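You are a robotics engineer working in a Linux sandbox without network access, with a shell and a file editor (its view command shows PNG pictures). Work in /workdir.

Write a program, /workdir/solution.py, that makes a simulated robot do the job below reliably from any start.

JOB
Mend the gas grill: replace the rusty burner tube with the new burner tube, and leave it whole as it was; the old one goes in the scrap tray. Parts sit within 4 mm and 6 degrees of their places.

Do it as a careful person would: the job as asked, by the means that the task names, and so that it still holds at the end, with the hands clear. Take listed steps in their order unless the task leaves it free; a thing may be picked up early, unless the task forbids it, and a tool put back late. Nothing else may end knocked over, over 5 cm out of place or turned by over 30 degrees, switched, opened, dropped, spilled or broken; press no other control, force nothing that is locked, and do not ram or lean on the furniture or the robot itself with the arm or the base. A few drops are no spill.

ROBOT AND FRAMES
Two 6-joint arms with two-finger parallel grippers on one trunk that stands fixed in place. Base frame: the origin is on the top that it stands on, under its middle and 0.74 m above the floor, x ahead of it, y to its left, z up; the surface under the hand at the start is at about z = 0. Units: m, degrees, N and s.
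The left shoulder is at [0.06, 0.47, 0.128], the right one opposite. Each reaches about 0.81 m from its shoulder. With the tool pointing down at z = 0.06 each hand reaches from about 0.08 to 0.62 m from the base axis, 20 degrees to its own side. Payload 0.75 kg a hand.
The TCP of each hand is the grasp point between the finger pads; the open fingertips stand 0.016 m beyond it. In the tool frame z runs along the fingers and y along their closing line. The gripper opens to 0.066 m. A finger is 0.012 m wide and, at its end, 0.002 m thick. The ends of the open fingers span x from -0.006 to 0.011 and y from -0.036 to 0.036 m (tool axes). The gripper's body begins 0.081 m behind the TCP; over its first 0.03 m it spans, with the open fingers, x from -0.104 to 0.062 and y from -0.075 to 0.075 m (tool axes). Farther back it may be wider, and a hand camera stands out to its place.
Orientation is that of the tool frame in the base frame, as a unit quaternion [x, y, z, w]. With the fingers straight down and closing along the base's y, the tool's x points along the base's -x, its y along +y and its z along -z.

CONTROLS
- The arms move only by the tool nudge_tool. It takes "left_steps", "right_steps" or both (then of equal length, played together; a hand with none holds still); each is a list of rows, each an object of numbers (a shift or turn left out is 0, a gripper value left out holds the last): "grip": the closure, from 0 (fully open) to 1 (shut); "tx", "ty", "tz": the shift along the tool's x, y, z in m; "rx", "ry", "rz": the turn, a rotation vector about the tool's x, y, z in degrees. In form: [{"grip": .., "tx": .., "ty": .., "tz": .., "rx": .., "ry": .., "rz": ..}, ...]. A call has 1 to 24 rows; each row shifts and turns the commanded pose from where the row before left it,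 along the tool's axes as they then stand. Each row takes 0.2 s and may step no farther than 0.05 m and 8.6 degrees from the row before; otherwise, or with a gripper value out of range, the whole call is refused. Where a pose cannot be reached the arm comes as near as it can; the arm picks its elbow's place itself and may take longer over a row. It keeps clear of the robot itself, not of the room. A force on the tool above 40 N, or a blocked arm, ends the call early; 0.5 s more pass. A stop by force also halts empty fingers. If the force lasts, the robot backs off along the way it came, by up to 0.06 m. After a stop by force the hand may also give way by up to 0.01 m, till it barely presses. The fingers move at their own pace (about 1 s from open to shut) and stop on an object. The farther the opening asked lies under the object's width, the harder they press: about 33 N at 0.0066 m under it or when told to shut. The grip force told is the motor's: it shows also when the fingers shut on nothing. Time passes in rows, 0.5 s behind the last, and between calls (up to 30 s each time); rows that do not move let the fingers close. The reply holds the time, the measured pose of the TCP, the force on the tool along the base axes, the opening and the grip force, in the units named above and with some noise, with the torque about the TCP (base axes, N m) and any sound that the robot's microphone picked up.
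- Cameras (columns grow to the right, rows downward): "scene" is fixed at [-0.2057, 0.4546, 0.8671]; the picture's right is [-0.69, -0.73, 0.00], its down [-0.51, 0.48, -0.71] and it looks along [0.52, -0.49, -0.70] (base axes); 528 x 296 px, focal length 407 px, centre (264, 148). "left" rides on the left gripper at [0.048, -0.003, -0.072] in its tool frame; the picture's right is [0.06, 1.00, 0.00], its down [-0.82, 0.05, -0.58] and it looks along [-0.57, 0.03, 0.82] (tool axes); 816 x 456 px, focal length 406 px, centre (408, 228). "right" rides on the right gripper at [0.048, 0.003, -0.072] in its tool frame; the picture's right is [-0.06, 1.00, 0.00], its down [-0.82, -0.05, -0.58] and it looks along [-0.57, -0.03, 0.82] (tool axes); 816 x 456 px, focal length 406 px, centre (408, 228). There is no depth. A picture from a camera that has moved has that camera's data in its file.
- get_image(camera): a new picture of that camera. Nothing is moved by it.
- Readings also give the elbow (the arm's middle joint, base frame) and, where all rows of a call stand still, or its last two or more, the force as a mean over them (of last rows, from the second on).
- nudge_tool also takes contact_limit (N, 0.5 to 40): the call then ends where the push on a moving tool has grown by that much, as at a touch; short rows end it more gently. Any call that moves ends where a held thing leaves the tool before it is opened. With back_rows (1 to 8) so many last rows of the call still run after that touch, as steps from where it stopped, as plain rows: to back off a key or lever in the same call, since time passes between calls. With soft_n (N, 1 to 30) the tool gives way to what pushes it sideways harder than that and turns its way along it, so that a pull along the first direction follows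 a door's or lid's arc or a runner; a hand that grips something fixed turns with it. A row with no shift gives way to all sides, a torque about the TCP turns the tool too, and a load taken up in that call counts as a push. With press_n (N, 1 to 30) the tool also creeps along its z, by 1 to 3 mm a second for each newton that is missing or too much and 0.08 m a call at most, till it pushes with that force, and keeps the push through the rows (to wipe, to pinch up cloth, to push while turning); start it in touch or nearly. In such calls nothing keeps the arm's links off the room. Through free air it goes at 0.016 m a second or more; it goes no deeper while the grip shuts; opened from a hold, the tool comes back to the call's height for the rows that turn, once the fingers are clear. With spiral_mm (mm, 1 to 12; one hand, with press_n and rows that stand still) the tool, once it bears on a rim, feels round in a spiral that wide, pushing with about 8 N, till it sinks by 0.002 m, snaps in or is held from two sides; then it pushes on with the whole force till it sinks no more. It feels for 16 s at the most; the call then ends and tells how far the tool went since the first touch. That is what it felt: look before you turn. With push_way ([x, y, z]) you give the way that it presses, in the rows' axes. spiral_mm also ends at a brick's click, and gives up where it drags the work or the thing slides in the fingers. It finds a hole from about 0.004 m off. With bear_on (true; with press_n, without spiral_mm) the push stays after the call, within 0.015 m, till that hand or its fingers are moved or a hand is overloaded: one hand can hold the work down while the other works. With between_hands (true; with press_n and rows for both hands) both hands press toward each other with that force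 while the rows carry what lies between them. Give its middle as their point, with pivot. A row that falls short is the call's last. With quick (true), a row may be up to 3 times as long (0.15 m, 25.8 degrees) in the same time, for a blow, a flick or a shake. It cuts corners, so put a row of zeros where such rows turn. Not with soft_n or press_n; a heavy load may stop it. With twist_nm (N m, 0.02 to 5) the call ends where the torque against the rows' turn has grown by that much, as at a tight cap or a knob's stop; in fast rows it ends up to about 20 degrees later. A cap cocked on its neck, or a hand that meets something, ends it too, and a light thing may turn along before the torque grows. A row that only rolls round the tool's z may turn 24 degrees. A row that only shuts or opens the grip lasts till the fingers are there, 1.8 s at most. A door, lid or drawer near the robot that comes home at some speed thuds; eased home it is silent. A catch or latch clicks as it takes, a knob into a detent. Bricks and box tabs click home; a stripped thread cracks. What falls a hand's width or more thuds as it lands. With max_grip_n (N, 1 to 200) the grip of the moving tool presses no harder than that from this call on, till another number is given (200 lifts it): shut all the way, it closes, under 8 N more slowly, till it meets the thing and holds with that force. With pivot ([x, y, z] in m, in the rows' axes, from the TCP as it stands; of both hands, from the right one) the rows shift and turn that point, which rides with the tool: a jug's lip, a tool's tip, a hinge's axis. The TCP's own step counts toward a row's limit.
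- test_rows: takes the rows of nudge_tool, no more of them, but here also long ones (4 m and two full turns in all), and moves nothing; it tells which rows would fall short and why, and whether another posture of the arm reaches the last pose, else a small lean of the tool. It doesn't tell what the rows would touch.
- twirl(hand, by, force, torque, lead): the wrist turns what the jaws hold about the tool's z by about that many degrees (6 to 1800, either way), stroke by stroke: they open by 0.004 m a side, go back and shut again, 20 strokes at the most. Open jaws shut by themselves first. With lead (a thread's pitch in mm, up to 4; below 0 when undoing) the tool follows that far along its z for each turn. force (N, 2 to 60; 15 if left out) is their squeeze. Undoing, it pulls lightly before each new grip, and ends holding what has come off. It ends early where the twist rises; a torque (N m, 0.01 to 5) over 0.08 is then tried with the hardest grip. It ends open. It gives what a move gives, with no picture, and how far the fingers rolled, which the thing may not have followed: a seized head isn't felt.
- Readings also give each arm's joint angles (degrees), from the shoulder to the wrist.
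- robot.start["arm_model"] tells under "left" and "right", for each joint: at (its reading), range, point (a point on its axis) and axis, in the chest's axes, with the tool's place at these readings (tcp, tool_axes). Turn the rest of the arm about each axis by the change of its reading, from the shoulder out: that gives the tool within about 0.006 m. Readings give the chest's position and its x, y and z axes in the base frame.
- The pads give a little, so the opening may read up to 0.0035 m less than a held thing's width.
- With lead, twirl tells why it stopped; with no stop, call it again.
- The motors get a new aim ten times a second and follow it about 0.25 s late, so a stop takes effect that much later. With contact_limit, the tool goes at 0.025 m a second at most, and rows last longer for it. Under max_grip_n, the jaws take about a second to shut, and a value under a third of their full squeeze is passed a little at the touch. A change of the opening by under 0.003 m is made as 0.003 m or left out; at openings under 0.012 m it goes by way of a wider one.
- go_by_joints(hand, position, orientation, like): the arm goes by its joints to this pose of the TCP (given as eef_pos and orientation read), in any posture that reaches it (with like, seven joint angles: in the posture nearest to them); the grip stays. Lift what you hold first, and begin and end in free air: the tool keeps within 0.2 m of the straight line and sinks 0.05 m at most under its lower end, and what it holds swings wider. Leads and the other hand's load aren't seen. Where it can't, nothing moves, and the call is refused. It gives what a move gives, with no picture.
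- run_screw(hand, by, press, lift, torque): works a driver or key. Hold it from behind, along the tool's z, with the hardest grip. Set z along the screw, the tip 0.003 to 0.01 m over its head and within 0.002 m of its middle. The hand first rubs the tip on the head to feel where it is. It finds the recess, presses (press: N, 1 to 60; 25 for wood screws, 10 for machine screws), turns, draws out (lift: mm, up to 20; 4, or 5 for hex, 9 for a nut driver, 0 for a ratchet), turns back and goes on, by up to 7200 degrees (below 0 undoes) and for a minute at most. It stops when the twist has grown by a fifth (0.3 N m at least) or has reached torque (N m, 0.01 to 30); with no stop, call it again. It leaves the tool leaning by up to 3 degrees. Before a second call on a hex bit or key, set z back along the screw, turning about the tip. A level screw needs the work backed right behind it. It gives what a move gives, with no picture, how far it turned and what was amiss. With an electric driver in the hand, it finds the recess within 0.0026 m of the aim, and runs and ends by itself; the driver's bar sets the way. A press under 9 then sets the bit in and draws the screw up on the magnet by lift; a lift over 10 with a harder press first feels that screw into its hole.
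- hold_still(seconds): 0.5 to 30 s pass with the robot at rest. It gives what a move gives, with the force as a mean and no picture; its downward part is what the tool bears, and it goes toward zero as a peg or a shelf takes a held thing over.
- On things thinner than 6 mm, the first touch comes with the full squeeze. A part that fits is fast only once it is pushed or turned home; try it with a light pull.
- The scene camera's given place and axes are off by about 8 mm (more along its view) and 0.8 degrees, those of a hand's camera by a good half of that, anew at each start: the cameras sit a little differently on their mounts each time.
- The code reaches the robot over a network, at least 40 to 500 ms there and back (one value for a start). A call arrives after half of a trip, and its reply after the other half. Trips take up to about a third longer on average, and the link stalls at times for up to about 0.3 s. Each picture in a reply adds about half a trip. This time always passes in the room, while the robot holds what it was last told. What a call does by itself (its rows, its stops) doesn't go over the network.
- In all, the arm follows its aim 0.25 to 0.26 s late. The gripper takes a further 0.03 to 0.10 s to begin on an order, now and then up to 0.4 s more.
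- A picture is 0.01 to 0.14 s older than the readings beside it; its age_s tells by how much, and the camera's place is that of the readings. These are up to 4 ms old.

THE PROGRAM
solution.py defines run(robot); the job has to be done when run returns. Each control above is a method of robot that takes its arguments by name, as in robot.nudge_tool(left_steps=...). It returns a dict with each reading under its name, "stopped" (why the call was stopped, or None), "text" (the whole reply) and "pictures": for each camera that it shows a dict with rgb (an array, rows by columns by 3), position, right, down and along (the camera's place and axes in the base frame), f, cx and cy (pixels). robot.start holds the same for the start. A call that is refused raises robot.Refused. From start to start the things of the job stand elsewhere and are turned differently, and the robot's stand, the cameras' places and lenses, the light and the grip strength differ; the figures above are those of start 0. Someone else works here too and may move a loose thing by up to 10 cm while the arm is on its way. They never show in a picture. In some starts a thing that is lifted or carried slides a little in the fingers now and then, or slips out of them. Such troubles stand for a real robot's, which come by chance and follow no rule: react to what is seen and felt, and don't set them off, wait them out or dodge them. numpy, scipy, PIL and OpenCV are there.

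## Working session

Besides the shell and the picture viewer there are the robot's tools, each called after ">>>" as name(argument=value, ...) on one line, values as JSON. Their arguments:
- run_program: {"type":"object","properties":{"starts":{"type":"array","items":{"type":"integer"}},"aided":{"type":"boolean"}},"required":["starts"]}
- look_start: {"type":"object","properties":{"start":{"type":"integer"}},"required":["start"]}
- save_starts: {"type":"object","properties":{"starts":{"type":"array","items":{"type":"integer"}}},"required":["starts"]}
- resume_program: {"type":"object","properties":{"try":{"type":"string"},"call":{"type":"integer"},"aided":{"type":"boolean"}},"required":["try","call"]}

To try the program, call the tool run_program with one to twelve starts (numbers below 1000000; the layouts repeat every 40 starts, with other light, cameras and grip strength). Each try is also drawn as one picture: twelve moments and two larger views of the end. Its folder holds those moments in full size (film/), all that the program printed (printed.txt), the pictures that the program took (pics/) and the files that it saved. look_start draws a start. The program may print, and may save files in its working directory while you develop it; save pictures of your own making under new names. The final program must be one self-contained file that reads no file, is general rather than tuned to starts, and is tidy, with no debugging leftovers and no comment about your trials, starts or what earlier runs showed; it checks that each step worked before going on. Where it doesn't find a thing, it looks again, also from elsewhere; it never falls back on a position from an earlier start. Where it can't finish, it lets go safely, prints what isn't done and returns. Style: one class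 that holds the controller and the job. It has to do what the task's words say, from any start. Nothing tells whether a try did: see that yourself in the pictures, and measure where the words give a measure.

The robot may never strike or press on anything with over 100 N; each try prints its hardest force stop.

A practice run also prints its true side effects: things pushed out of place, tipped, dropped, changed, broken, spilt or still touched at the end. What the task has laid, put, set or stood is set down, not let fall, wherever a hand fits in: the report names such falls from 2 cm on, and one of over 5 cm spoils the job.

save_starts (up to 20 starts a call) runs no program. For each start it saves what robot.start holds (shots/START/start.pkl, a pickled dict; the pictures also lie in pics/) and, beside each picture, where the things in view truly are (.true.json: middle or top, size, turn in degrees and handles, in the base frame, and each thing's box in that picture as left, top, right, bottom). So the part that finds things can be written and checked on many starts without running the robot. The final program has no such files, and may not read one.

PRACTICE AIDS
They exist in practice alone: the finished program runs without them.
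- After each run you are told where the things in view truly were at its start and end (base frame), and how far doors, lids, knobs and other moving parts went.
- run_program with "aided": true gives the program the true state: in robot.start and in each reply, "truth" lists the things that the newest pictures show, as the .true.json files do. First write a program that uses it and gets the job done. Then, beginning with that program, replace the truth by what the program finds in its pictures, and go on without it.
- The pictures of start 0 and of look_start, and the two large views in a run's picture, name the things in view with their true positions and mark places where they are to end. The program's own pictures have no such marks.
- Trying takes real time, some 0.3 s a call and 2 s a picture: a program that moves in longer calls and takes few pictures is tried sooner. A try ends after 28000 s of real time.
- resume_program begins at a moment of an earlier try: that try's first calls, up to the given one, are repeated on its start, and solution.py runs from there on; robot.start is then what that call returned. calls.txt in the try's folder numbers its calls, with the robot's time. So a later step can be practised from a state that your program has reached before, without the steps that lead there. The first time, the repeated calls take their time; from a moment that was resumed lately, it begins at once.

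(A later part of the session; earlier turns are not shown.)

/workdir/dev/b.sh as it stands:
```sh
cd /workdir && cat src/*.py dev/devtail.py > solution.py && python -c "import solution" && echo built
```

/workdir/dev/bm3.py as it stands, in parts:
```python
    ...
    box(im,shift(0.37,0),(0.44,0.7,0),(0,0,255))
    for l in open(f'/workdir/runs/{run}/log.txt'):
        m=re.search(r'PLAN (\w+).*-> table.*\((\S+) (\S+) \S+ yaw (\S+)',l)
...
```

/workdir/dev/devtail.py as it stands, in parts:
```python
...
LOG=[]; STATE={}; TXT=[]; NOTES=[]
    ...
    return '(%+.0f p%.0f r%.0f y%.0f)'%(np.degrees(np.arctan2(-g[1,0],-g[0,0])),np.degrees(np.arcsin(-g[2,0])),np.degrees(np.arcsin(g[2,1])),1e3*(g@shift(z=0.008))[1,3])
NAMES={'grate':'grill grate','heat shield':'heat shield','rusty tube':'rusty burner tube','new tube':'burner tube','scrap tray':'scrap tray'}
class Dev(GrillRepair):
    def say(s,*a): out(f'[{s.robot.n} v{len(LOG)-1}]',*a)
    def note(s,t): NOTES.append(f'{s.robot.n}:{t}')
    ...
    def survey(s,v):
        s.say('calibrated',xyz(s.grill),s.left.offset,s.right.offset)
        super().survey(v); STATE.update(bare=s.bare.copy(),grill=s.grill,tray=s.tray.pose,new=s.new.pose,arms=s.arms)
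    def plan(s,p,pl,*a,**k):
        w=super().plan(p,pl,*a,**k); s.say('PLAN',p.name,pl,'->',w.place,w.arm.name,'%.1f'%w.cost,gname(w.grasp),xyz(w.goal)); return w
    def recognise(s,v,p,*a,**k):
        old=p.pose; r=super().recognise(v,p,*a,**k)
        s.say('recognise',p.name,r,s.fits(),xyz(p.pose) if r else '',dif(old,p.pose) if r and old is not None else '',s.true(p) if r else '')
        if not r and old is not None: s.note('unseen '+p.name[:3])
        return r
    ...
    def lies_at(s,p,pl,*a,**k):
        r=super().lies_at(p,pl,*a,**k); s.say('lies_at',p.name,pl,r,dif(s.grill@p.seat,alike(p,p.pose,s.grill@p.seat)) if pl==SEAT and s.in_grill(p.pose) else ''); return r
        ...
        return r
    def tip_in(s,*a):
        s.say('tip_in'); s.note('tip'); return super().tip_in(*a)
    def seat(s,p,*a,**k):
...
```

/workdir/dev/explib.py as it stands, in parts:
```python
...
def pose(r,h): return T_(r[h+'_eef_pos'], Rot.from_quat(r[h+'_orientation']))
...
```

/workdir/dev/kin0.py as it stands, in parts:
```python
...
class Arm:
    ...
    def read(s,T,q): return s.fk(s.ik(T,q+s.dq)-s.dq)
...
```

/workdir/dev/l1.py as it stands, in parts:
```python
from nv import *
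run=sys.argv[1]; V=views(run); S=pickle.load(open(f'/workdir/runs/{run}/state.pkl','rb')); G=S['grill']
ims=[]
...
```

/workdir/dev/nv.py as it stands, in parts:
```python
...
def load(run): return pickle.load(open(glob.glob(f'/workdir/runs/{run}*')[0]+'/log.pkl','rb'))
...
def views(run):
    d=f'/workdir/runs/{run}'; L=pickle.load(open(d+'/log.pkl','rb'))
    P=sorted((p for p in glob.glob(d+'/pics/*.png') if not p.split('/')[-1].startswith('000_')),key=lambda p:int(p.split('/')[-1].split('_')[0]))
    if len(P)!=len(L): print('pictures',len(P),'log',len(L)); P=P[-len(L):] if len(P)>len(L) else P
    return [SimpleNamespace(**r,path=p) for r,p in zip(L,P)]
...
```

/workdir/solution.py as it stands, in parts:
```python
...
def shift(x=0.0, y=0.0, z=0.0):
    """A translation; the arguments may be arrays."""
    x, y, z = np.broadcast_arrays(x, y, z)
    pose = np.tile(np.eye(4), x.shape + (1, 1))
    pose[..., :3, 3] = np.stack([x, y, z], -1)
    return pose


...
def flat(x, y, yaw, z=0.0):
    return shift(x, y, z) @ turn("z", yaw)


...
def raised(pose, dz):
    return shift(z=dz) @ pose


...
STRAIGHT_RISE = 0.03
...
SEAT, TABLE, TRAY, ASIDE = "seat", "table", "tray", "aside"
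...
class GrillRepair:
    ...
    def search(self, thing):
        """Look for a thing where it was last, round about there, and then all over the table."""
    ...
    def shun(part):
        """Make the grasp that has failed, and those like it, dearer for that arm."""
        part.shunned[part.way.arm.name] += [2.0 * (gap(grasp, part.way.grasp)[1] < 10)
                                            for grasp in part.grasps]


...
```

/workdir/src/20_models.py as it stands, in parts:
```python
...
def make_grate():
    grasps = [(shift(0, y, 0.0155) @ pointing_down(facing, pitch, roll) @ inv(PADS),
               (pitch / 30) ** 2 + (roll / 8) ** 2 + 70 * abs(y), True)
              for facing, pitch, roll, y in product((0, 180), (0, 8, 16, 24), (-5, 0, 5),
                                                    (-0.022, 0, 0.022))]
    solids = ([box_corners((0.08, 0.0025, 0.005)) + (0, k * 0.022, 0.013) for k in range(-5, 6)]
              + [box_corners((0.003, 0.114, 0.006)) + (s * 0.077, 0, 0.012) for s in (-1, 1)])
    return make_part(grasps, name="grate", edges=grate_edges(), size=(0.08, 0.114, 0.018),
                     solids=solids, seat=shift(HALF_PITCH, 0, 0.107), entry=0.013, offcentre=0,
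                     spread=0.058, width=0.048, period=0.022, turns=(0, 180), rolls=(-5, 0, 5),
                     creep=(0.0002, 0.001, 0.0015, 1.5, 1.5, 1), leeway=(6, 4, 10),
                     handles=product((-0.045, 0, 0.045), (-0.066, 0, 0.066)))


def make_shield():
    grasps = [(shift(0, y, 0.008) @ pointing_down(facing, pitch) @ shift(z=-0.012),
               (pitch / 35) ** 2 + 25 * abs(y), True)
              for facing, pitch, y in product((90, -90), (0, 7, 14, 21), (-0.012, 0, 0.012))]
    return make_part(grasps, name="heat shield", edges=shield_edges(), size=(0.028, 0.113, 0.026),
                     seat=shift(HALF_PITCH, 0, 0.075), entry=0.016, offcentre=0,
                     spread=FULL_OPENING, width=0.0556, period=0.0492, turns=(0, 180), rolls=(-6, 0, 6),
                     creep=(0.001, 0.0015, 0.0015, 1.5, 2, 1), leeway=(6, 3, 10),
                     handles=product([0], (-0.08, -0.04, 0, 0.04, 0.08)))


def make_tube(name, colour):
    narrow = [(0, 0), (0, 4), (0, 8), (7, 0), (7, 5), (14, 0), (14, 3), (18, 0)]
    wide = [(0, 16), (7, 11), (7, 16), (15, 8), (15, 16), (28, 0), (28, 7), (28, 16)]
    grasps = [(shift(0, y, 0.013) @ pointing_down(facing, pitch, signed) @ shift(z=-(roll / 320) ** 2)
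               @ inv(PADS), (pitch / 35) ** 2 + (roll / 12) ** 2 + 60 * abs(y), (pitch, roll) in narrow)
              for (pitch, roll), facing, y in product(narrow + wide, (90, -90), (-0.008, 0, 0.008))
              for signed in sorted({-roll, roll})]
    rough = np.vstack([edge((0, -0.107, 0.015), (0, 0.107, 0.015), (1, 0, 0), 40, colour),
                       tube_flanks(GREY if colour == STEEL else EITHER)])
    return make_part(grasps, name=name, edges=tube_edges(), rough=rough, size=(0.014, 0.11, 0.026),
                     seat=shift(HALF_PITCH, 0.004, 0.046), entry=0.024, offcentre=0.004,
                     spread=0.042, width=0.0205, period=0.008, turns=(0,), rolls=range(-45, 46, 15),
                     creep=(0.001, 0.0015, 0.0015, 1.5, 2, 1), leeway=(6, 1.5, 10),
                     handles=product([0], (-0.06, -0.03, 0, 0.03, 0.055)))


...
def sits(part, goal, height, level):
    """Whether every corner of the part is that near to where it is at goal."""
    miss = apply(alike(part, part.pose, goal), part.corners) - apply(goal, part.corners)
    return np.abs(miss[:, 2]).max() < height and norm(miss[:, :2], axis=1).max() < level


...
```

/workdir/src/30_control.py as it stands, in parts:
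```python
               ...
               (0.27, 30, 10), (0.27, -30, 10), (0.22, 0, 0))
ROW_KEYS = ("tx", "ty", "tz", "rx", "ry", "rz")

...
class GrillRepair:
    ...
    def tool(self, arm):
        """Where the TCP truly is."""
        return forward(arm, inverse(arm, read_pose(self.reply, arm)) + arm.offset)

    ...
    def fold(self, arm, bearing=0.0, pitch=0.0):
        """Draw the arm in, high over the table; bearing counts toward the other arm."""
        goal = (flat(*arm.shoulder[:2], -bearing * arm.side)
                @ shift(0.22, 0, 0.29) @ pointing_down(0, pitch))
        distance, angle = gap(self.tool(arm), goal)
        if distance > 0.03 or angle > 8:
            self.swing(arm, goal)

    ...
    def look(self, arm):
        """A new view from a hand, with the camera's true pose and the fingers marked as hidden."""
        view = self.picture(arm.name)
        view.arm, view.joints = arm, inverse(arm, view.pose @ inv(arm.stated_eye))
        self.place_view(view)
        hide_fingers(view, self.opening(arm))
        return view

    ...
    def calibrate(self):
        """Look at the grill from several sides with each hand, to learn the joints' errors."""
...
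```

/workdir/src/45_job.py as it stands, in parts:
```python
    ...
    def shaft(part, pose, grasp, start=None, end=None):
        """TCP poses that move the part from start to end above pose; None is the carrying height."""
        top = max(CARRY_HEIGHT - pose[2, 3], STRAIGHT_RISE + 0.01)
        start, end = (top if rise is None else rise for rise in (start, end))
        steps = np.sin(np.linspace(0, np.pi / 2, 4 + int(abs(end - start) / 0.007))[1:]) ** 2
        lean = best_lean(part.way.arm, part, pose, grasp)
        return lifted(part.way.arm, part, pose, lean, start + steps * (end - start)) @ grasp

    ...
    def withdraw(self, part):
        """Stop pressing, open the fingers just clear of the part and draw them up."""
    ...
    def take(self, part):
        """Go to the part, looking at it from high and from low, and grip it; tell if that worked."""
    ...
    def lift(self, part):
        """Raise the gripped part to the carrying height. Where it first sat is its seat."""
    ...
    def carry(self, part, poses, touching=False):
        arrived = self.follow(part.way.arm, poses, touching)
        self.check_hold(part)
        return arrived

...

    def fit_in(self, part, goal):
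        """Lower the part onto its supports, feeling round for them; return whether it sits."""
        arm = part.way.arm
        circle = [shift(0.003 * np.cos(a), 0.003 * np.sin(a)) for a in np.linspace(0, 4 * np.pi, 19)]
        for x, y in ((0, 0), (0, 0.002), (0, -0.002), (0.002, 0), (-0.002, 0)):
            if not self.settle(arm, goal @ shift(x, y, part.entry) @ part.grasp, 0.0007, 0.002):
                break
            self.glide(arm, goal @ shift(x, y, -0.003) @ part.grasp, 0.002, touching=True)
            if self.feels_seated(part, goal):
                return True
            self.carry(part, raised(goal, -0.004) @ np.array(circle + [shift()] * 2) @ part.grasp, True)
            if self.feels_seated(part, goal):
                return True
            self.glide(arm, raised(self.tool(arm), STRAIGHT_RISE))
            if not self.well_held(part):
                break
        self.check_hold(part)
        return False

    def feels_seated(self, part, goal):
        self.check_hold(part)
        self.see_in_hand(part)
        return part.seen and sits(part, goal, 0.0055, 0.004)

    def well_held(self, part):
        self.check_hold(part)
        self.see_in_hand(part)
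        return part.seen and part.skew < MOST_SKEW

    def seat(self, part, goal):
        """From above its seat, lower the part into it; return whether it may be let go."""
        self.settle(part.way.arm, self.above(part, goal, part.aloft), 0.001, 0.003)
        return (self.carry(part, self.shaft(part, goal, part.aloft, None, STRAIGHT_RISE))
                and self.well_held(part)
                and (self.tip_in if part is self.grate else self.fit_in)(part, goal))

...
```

```bash
cd /workdir && cp -r src /tmp/src_bak1 && python - <<'E'
import re
p='src/45_job.py'; s=open(p).read()
a=s.index('    def tip_in('); b=s.index('    def fit_in(')
new='''    def slide_in(self, part, goal):
        """Lower the grate into its pocket; return whether it sits.

        Where it lands on a wall, it is pushed toward its low side, which the other wall stops.
        """
        arm, aim = part.way.arm, np.zeros(3)
        for _ in range(5):
            for rise in (0.021, 0.015, 0.011, -0.001):
                self.glide(arm, shift(*aim) @ raised(goal, rise) @ part.grasp, 0.002, touching=rise < 0)
            for pushes_left in (2, 1, 0):
                seated, height = self.feels_seated(part, goal), part.pose[2, 3] - goal[2, 3]
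                if seated and height < 0.0025:
                    return True
                lean = (part.pose[:3, 2] - goal[:3, 2]) * (1, 1, 0)
                downhill = lean / (norm(lean) + 0.001)
                if not (pushes_left and part.seen and height < 0.006 and sits(part, goal, 0.012, 0.009)):
                    break
                pressed = raised(self.tool(arm), -height - 0.001)
                self.carry(part, [shift(*downhill * push) @ pressed for push in PUSH], True)
            aim += 0.0015 * downhill
            self.glide(arm, raised(self.tool(arm), STRAIGHT_RISE))
            if not self.well_held(part):
                break
        return False

'''
s=s[:a]+new+s[b:]
s=s.replace('self.tip_in if part','self.slide_in if part')
s=s.replace("sits(part, goal, 0.0055, 0.004)","sits(part, goal, 0.0055, part.slack)")
open(p,'w').write(s)
p='src/30_control.py'; s=open(p).read()
s=s.replace('ROW_KEYS =','PUSH = np.array([1, 2, 3, 4, 5, 6, 7, 8, 9, 9, 8, 7, 6, 5, 4, 3]) / 1000\nROW_KEYS =')
open(p,'w').write(s)
p='src/20_models.py'; s=open(p).read()
s=s.replace("entry=0.013, offcentre=0,","slack=0.007, offcentre=0,").replace("entry=0.016, offcentre=0,","entry=0.016, slack=0.004, offcentre=0,").replace("entry=0.024, offcentre=0.004,","entry=0.024, slack=0.004, offcentre=0.004,")
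open(p,'w').write(s)
p='dev/devtail.py'; s=open(p).read()
s=s.replace('''    def tip_in(s,*a):
        s.say('tip_in'); s.note('tip'); return super().tip_in(*a)''','''    def slide_in(s,*a):
        s.say('slide_in'); n=len(LOG); r=super().slide_in(*a); s.note('slide%d'%(len(LOG)-n)); return r
    def glide(s,h,g,step=0.004,touching=False):
        r=super().glide(h,g,step,touching)
        if step==0.002 and not touching: s.say('  step miss',s.grill[:3,:3].T@(s.tool(h)[:3,3]-g[:3,3])*1e3)
        return r''')
open(p,'w').write(s)
E
cat > dev/x3.py <<'E'

class Dev(Dev):
    def mend(s):
        for arm in s.arms: s.fold(arm)
        s.survey(s.calibrate())
        g=s.grate; STATE.update(trials=[]); rng=np.random.default_rng(int(s.grill[0,3]*1e4))
        for k in range(3):
            g.way=s.plan(g,SEAT); arm=g.way.arm
            assert s.take(g); s.lift(g); goal=s.grill@g.seat; STATE.update(goal=goal)
            for j in range(3):
                s.carry(g, s.shaft(g, goal, g.aloft, None if j==0 else 0.04, STRAIGHT_RISE))
                err=np.round(rng.normal(size=3)*(1.8,1.8,0.4)*(j>0),1)
                s.say('=== TRIAL',err)
                s.well_held(g); i0=len(LOG)-1
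                ok=s.slide_in(g,goal@flat(err[0]/1e3,err[1]/1e3,err[2]))
                STATE['trials'].append((err,i0,len(LOG)-1,ok))
                if j<2: s.glide(arm, raised(s.tool(arm), 0.04 if ok else 0.01))
            if not ok: return
            s.withdraw(g); s.recognise(s.look(arm), g, g.pose[:3,3], 0.12); s.note('sits %s'%s.lies_at(g,SEAT))
            s.shun(g)
E
cat > dev/x3a.py <<'E'
from nv import *
np.set_printoptions(precision=1,suppress=True,linewidth=220)
import re
for run in sys.argv[1:]:
    V=views(run); S=pickle.load(open(f'/workdir/runs/{run}/state.pkl','rb')); goal=S['goal']; G=S['grill']
    txt=open(f'/workdir/runs/{run}/log.txt').read().split('\n')
    print('=====',run,[l.split('-> seat')[1][:28] for l in txt if 'PLAN' in l])
    def gr(v):
        ts=[t for t in v.truth if t['name']=='grill grate' and 'centre' in t]
        return min(ts,key=lambda t:norm(np.array(t['centre'][:2])-goal[:2,3]))
    first=gr([v for v in V if v.cam!='scene' and any(t['name']=='grill grate' and norm(np.array(t['centre'][:2])-goal[:2,3])<0.02 for t in v.truth if 'centre' in t)][0])
    for err,i0,i1,ok in S['trials']:
        print(err,ok)
        for i in range(i0,i1+1):
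            v=V[i]; t=gr(v); d=G[:3,:3].T@(np.array(t['centre'])-first['centre'])*1e3
            line=[l for l in txt if re.match(r'\[\d+ v%d\]  in hand'%i,l)][0]; k=txt.index(line)
            tm=txt[k-1]; sm=txt[k-2]
            print('   true',d,'t',t.get('tilt'),'dy',t['yaw']-first['yaw'],'| est',re.search(r'at (\[.*?\])',line).group(1),'sl',re.search(r'slide (\[.*?\])',line).group(1),'|',re.sub(r'\] \[.*\] F',']',tm.split('axes)')[-1]) if 'touch' in tm else '', 'step'+sm.split('miss')[-1] if 'step' in sm else '')
E
cat src/*.py dev/devtail.py dev/x3.py > solution.py && python -c "import solution" && echo ok
```

```text
ok
```

>>> run_program(starts=[111,106,115,94], aided=true)

```text
start 111: the program ran to its end; ended at 727 s after 394 calls; force stops 0; side effects: none; picture: runs/026_start111/film.png
truly, at the start (base frame, m): gas grill middle [0.361, 0.198, 0.064], turned -81.0 degrees; burner tube middle [0.37, 0.284, 0.058], turned -81.0 degrees; heat shield middle [0.366, 0.283, 0.088], turned -81.0 degrees; grill grate middle [0.366, 0.283, 0.116], turned -81.0 degrees; burner tube middle [0.3, -0.111, 0.013], turned -101.0 degrees; heat shield middle [0.391, 0.117, 0.088], turned -81.0 degrees; grill grate middle [0.391, 0.117, 0.116], turned -81.0 degrees; rusty burner tube middle [0.395, 0.118, 0.058], turned -81.0 degrees; scrap tray middle [0.25, -0.285, 0.014], turned -90.0 degrees; leaflet middle [0.565, -0.278, 0.133], turned -94.0 degrees
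truly, at the end (base frame, m): gas grill middle [0.361, 0.198, 0.064], turned -81.0 degrees; burner tube middle [0.37, 0.284, 0.058], turned -81.0 degrees; heat shield middle [0.366, 0.283, 0.088], turned -81.0 degrees; grill grate middle [0.366, 0.283, 0.116], turned -81.0 degrees; burner tube middle [0.3, -0.111, 0.013], turned -101.0 degrees; heat shield middle [0.391, 0.117, 0.088], turned -81.0 degrees; grill grate middle [0.392, 0.116, 0.116], turned -82.0 degrees; rusty burner tube middle [0.395, 0.118, 0.058], turned -81.0 degrees; scrap tray middle [0.25, -0.285, 0.014], turned -90.0 degrees; leaflet middle [0.565, -0.278, 0.133], turned -94.0 degrees
DONE calls 394 views 95 t 726.5 real 645 cpu 32 | 90:slide2, 133:slide10, 149:slide3, 155:sits True, 181:slide1, 230:slide11, 255:slide5, 261:sits True, 297:slide3, 361:slide15, 386:blind gra, 386:slide5, !388:stopped in row 4 (left h

start 106: the program ran to its end; ended at 425 s after 265 calls; force stops 0; side effects: none; picture: runs/026_start106/film.png
truly, at the start (base frame, m): gas grill middle [0.347, 0.231, 0.064], turned -104.0 degrees; burner tube middle [0.389, 0.307, 0.058], turned -104.0 degrees; heat shield middle [0.385, 0.308, 0.088], turned -104.0 degrees; grill grate middle [0.385, 0.308, 0.116], turned -104.0 degrees; burner tube middle [0.376, -0.075, 0.013], turned 101.0 degrees; heat shield middle [0.344, 0.145, 0.088], turned -104.0 degrees; grill grate middle [0.344, 0.145, 0.116], turned -104.0 degrees; rusty burner tube middle [0.348, 0.144, 0.058], turned -104.0 degrees; scrap tray top [0.35, -0.285, 0.004], turned -90.0 degrees; scrap tray middle [0.35, -0.285, 0.014], turned -90.0 degrees; leaflet middle [0.639, -0.346, 0.133], turned -100.0 degrees
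truly, at the end (base frame, m): gas grill middle [0.347, 0.231, 0.064], turned -104.0 degrees; burner tube middle [0.389, 0.307, 0.058], turned -104.0 degrees; heat shield middle [0.385, 0.308, 0.088], turned -104.0 degrees; grill grate middle [0.385, 0.308, 0.116], turned -104.0 degrees; burner tube middle [0.376, -0.075, 0.013], turned 101.0 degrees; heat shield middle [0.344, 0.145, 0.088], turned -104.0 degrees; grill grate middle [0.344, 0.147, 0.116], turned -104.0 degrees; rusty burner tube middle [0.348, 0.144, 0.058], turned -104.0 degrees; scrap tray top [0.35, -0.285, 0.004], turned -90.0 degrees; scrap tray middle [0.35, -0.285, 0.014], turned -90.0 degrees; leaflet middle [0.639, -0.346, 0.133], turned -100.0 degrees
DONE calls 265 views 64 t 424.8 real 377 cpu 22 | 83:slide1, 96:slide2, 109:slide2, 115:sits True, 142:slide2, 155:slide2, 168:slide2, 174:sits True, 200:slide1, 210:slide1, 256:slide10, 262:sits True

start 115: the program ran to its end; ended at 463 s after 285 calls; force stops 0; side effects: none; picture: runs/026_start115/film.png
truly, at the start (base frame, m): gas grill middle [0.299, 0.097, 0.064], turned -132.0 degrees; burner tube middle [0.371, 0.145, 0.058], turned -132.0 degrees; heat shield middle [0.368, 0.148, 0.088], turned -132.0 degrees; grill grate middle [0.368, 0.148, 0.116], turned -132.0 degrees; burner tube middle [0.299, -0.298, 0.013], turned -89.0 degrees; heat shield middle [0.257, 0.023, 0.088], turned -132.0 degrees; grill grate middle [0.257, 0.023, 0.116], turned -132.0 degrees; rusty burner tube middle [0.26, 0.02, 0.058], turned -132.0 degrees; scrap tray top [0.35, -0.485, 0.004], turned -90.0 degrees; scrap tray middle [0.35, -0.485, 0.014], turned -90.0 degrees
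truly, at the end (base frame, m): gas grill middle [0.299, 0.097, 0.064], turned -132.0 degrees; burner tube middle [0.371, 0.145, 0.058], turned -132.0 degrees; heat shield middle [0.369, 0.148, 0.088], turned -132.0 degrees; grill grate middle [0.369, 0.148, 0.116], turned -132.0 degrees; burner tube middle [0.299, -0.298, 0.013], turned -89.0 degrees; heat shield middle [0.257, 0.023, 0.088], turned -132.0 degrees; grill grate middle [0.258, 0.021, 0.116], turned -132.0 degrees; rusty burner tube middle [0.26, 0.02, 0.058], turned -132.0 degrees; scrap tray top [0.35, -0.485, 0.004], turned -90.0 degrees; scrap tray middle [0.35, -0.485, 0.014], turned -90.0 degrees; leaflet middle [0.674, -0.472, 0.133], turned -99.0 degrees
DONE calls 285 views 66 t 463.1 real 407 cpu 26 | 93:slide1, 106:slide2, 119:slide2, 125:sits True, 151:slide1, 167:slide3, 180:slide2, 186:sits True, 229:slide4, 260:slide6, 273:slide2

start 94: the program ran to its end; ended at 497 s after 264 calls; force stops 0; side effects: none; picture: runs/026_start94/film.png
truly, at the start (base frame, m): gas grill middle [0.376, 0.225, 0.064], turned -70.0 degrees; burner tube middle [0.368, 0.311, 0.058], turned -70.0 degrees; heat shield middle [0.364, 0.31, 0.088], turned -70.0 degrees; grill grate middle [0.364, 0.31, 0.116], turned -70.0 degrees; burner tube middle [0.172, -0.091, 0.013], turned 95.0 degrees; heat shield middle [0.421, 0.152, 0.088], turned -70.0 degrees; grill grate middle [0.421, 0.152, 0.116], turned -70.0 degrees; rusty burner tube middle [0.425, 0.154, 0.058], turned -70.0 degrees; scrap tray top [0.35, -0.285, 0.004], turned -90.0 degrees; scrap tray middle [0.35, -0.285, 0.014], turned -90.0 degrees; leaflet middle [0.661, -0.334, 0.133], turned -98.0 degrees
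truly, at the end (base frame, m): gas grill middle [0.376, 0.225, 0.064], turned -70.0 degrees; burner tube middle [0.368, 0.311, 0.058], turned -70.0 degrees; heat shield middle [0.364, 0.31, 0.088], turned -70.0 degrees; grill grate middle [0.364, 0.31, 0.116], turned -70.0 degrees; burner tube middle [0.172, -0.091, 0.013], turned 95.0 degrees; heat shield middle [0.421, 0.152, 0.088], turned -70.0 degrees; grill grate middle [0.422, 0.152, 0.116], turned -70.0 degrees; rusty burner tube middle [0.425, 0.153, 0.058], turned -70.0 degrees; scrap tray top [0.35, -0.285, 0.004], turned -90.0 degrees; scrap tray middle [0.35, -0.285, 0.014], turned -90.0 degrees; leaflet middle [0.661, -0.334, 0.133], turned -98.0 degrees
DONE calls 264 views 64 t 496.6 real 424 cpu 25 | 85:slide2, 98:slide2, 111:slide2, 117:sits True, 142:slide1, 155:slide2, 168:slide2, 174:sits True, 205:slide2, 233:slide6, 255:slide4, 261:sits True
```

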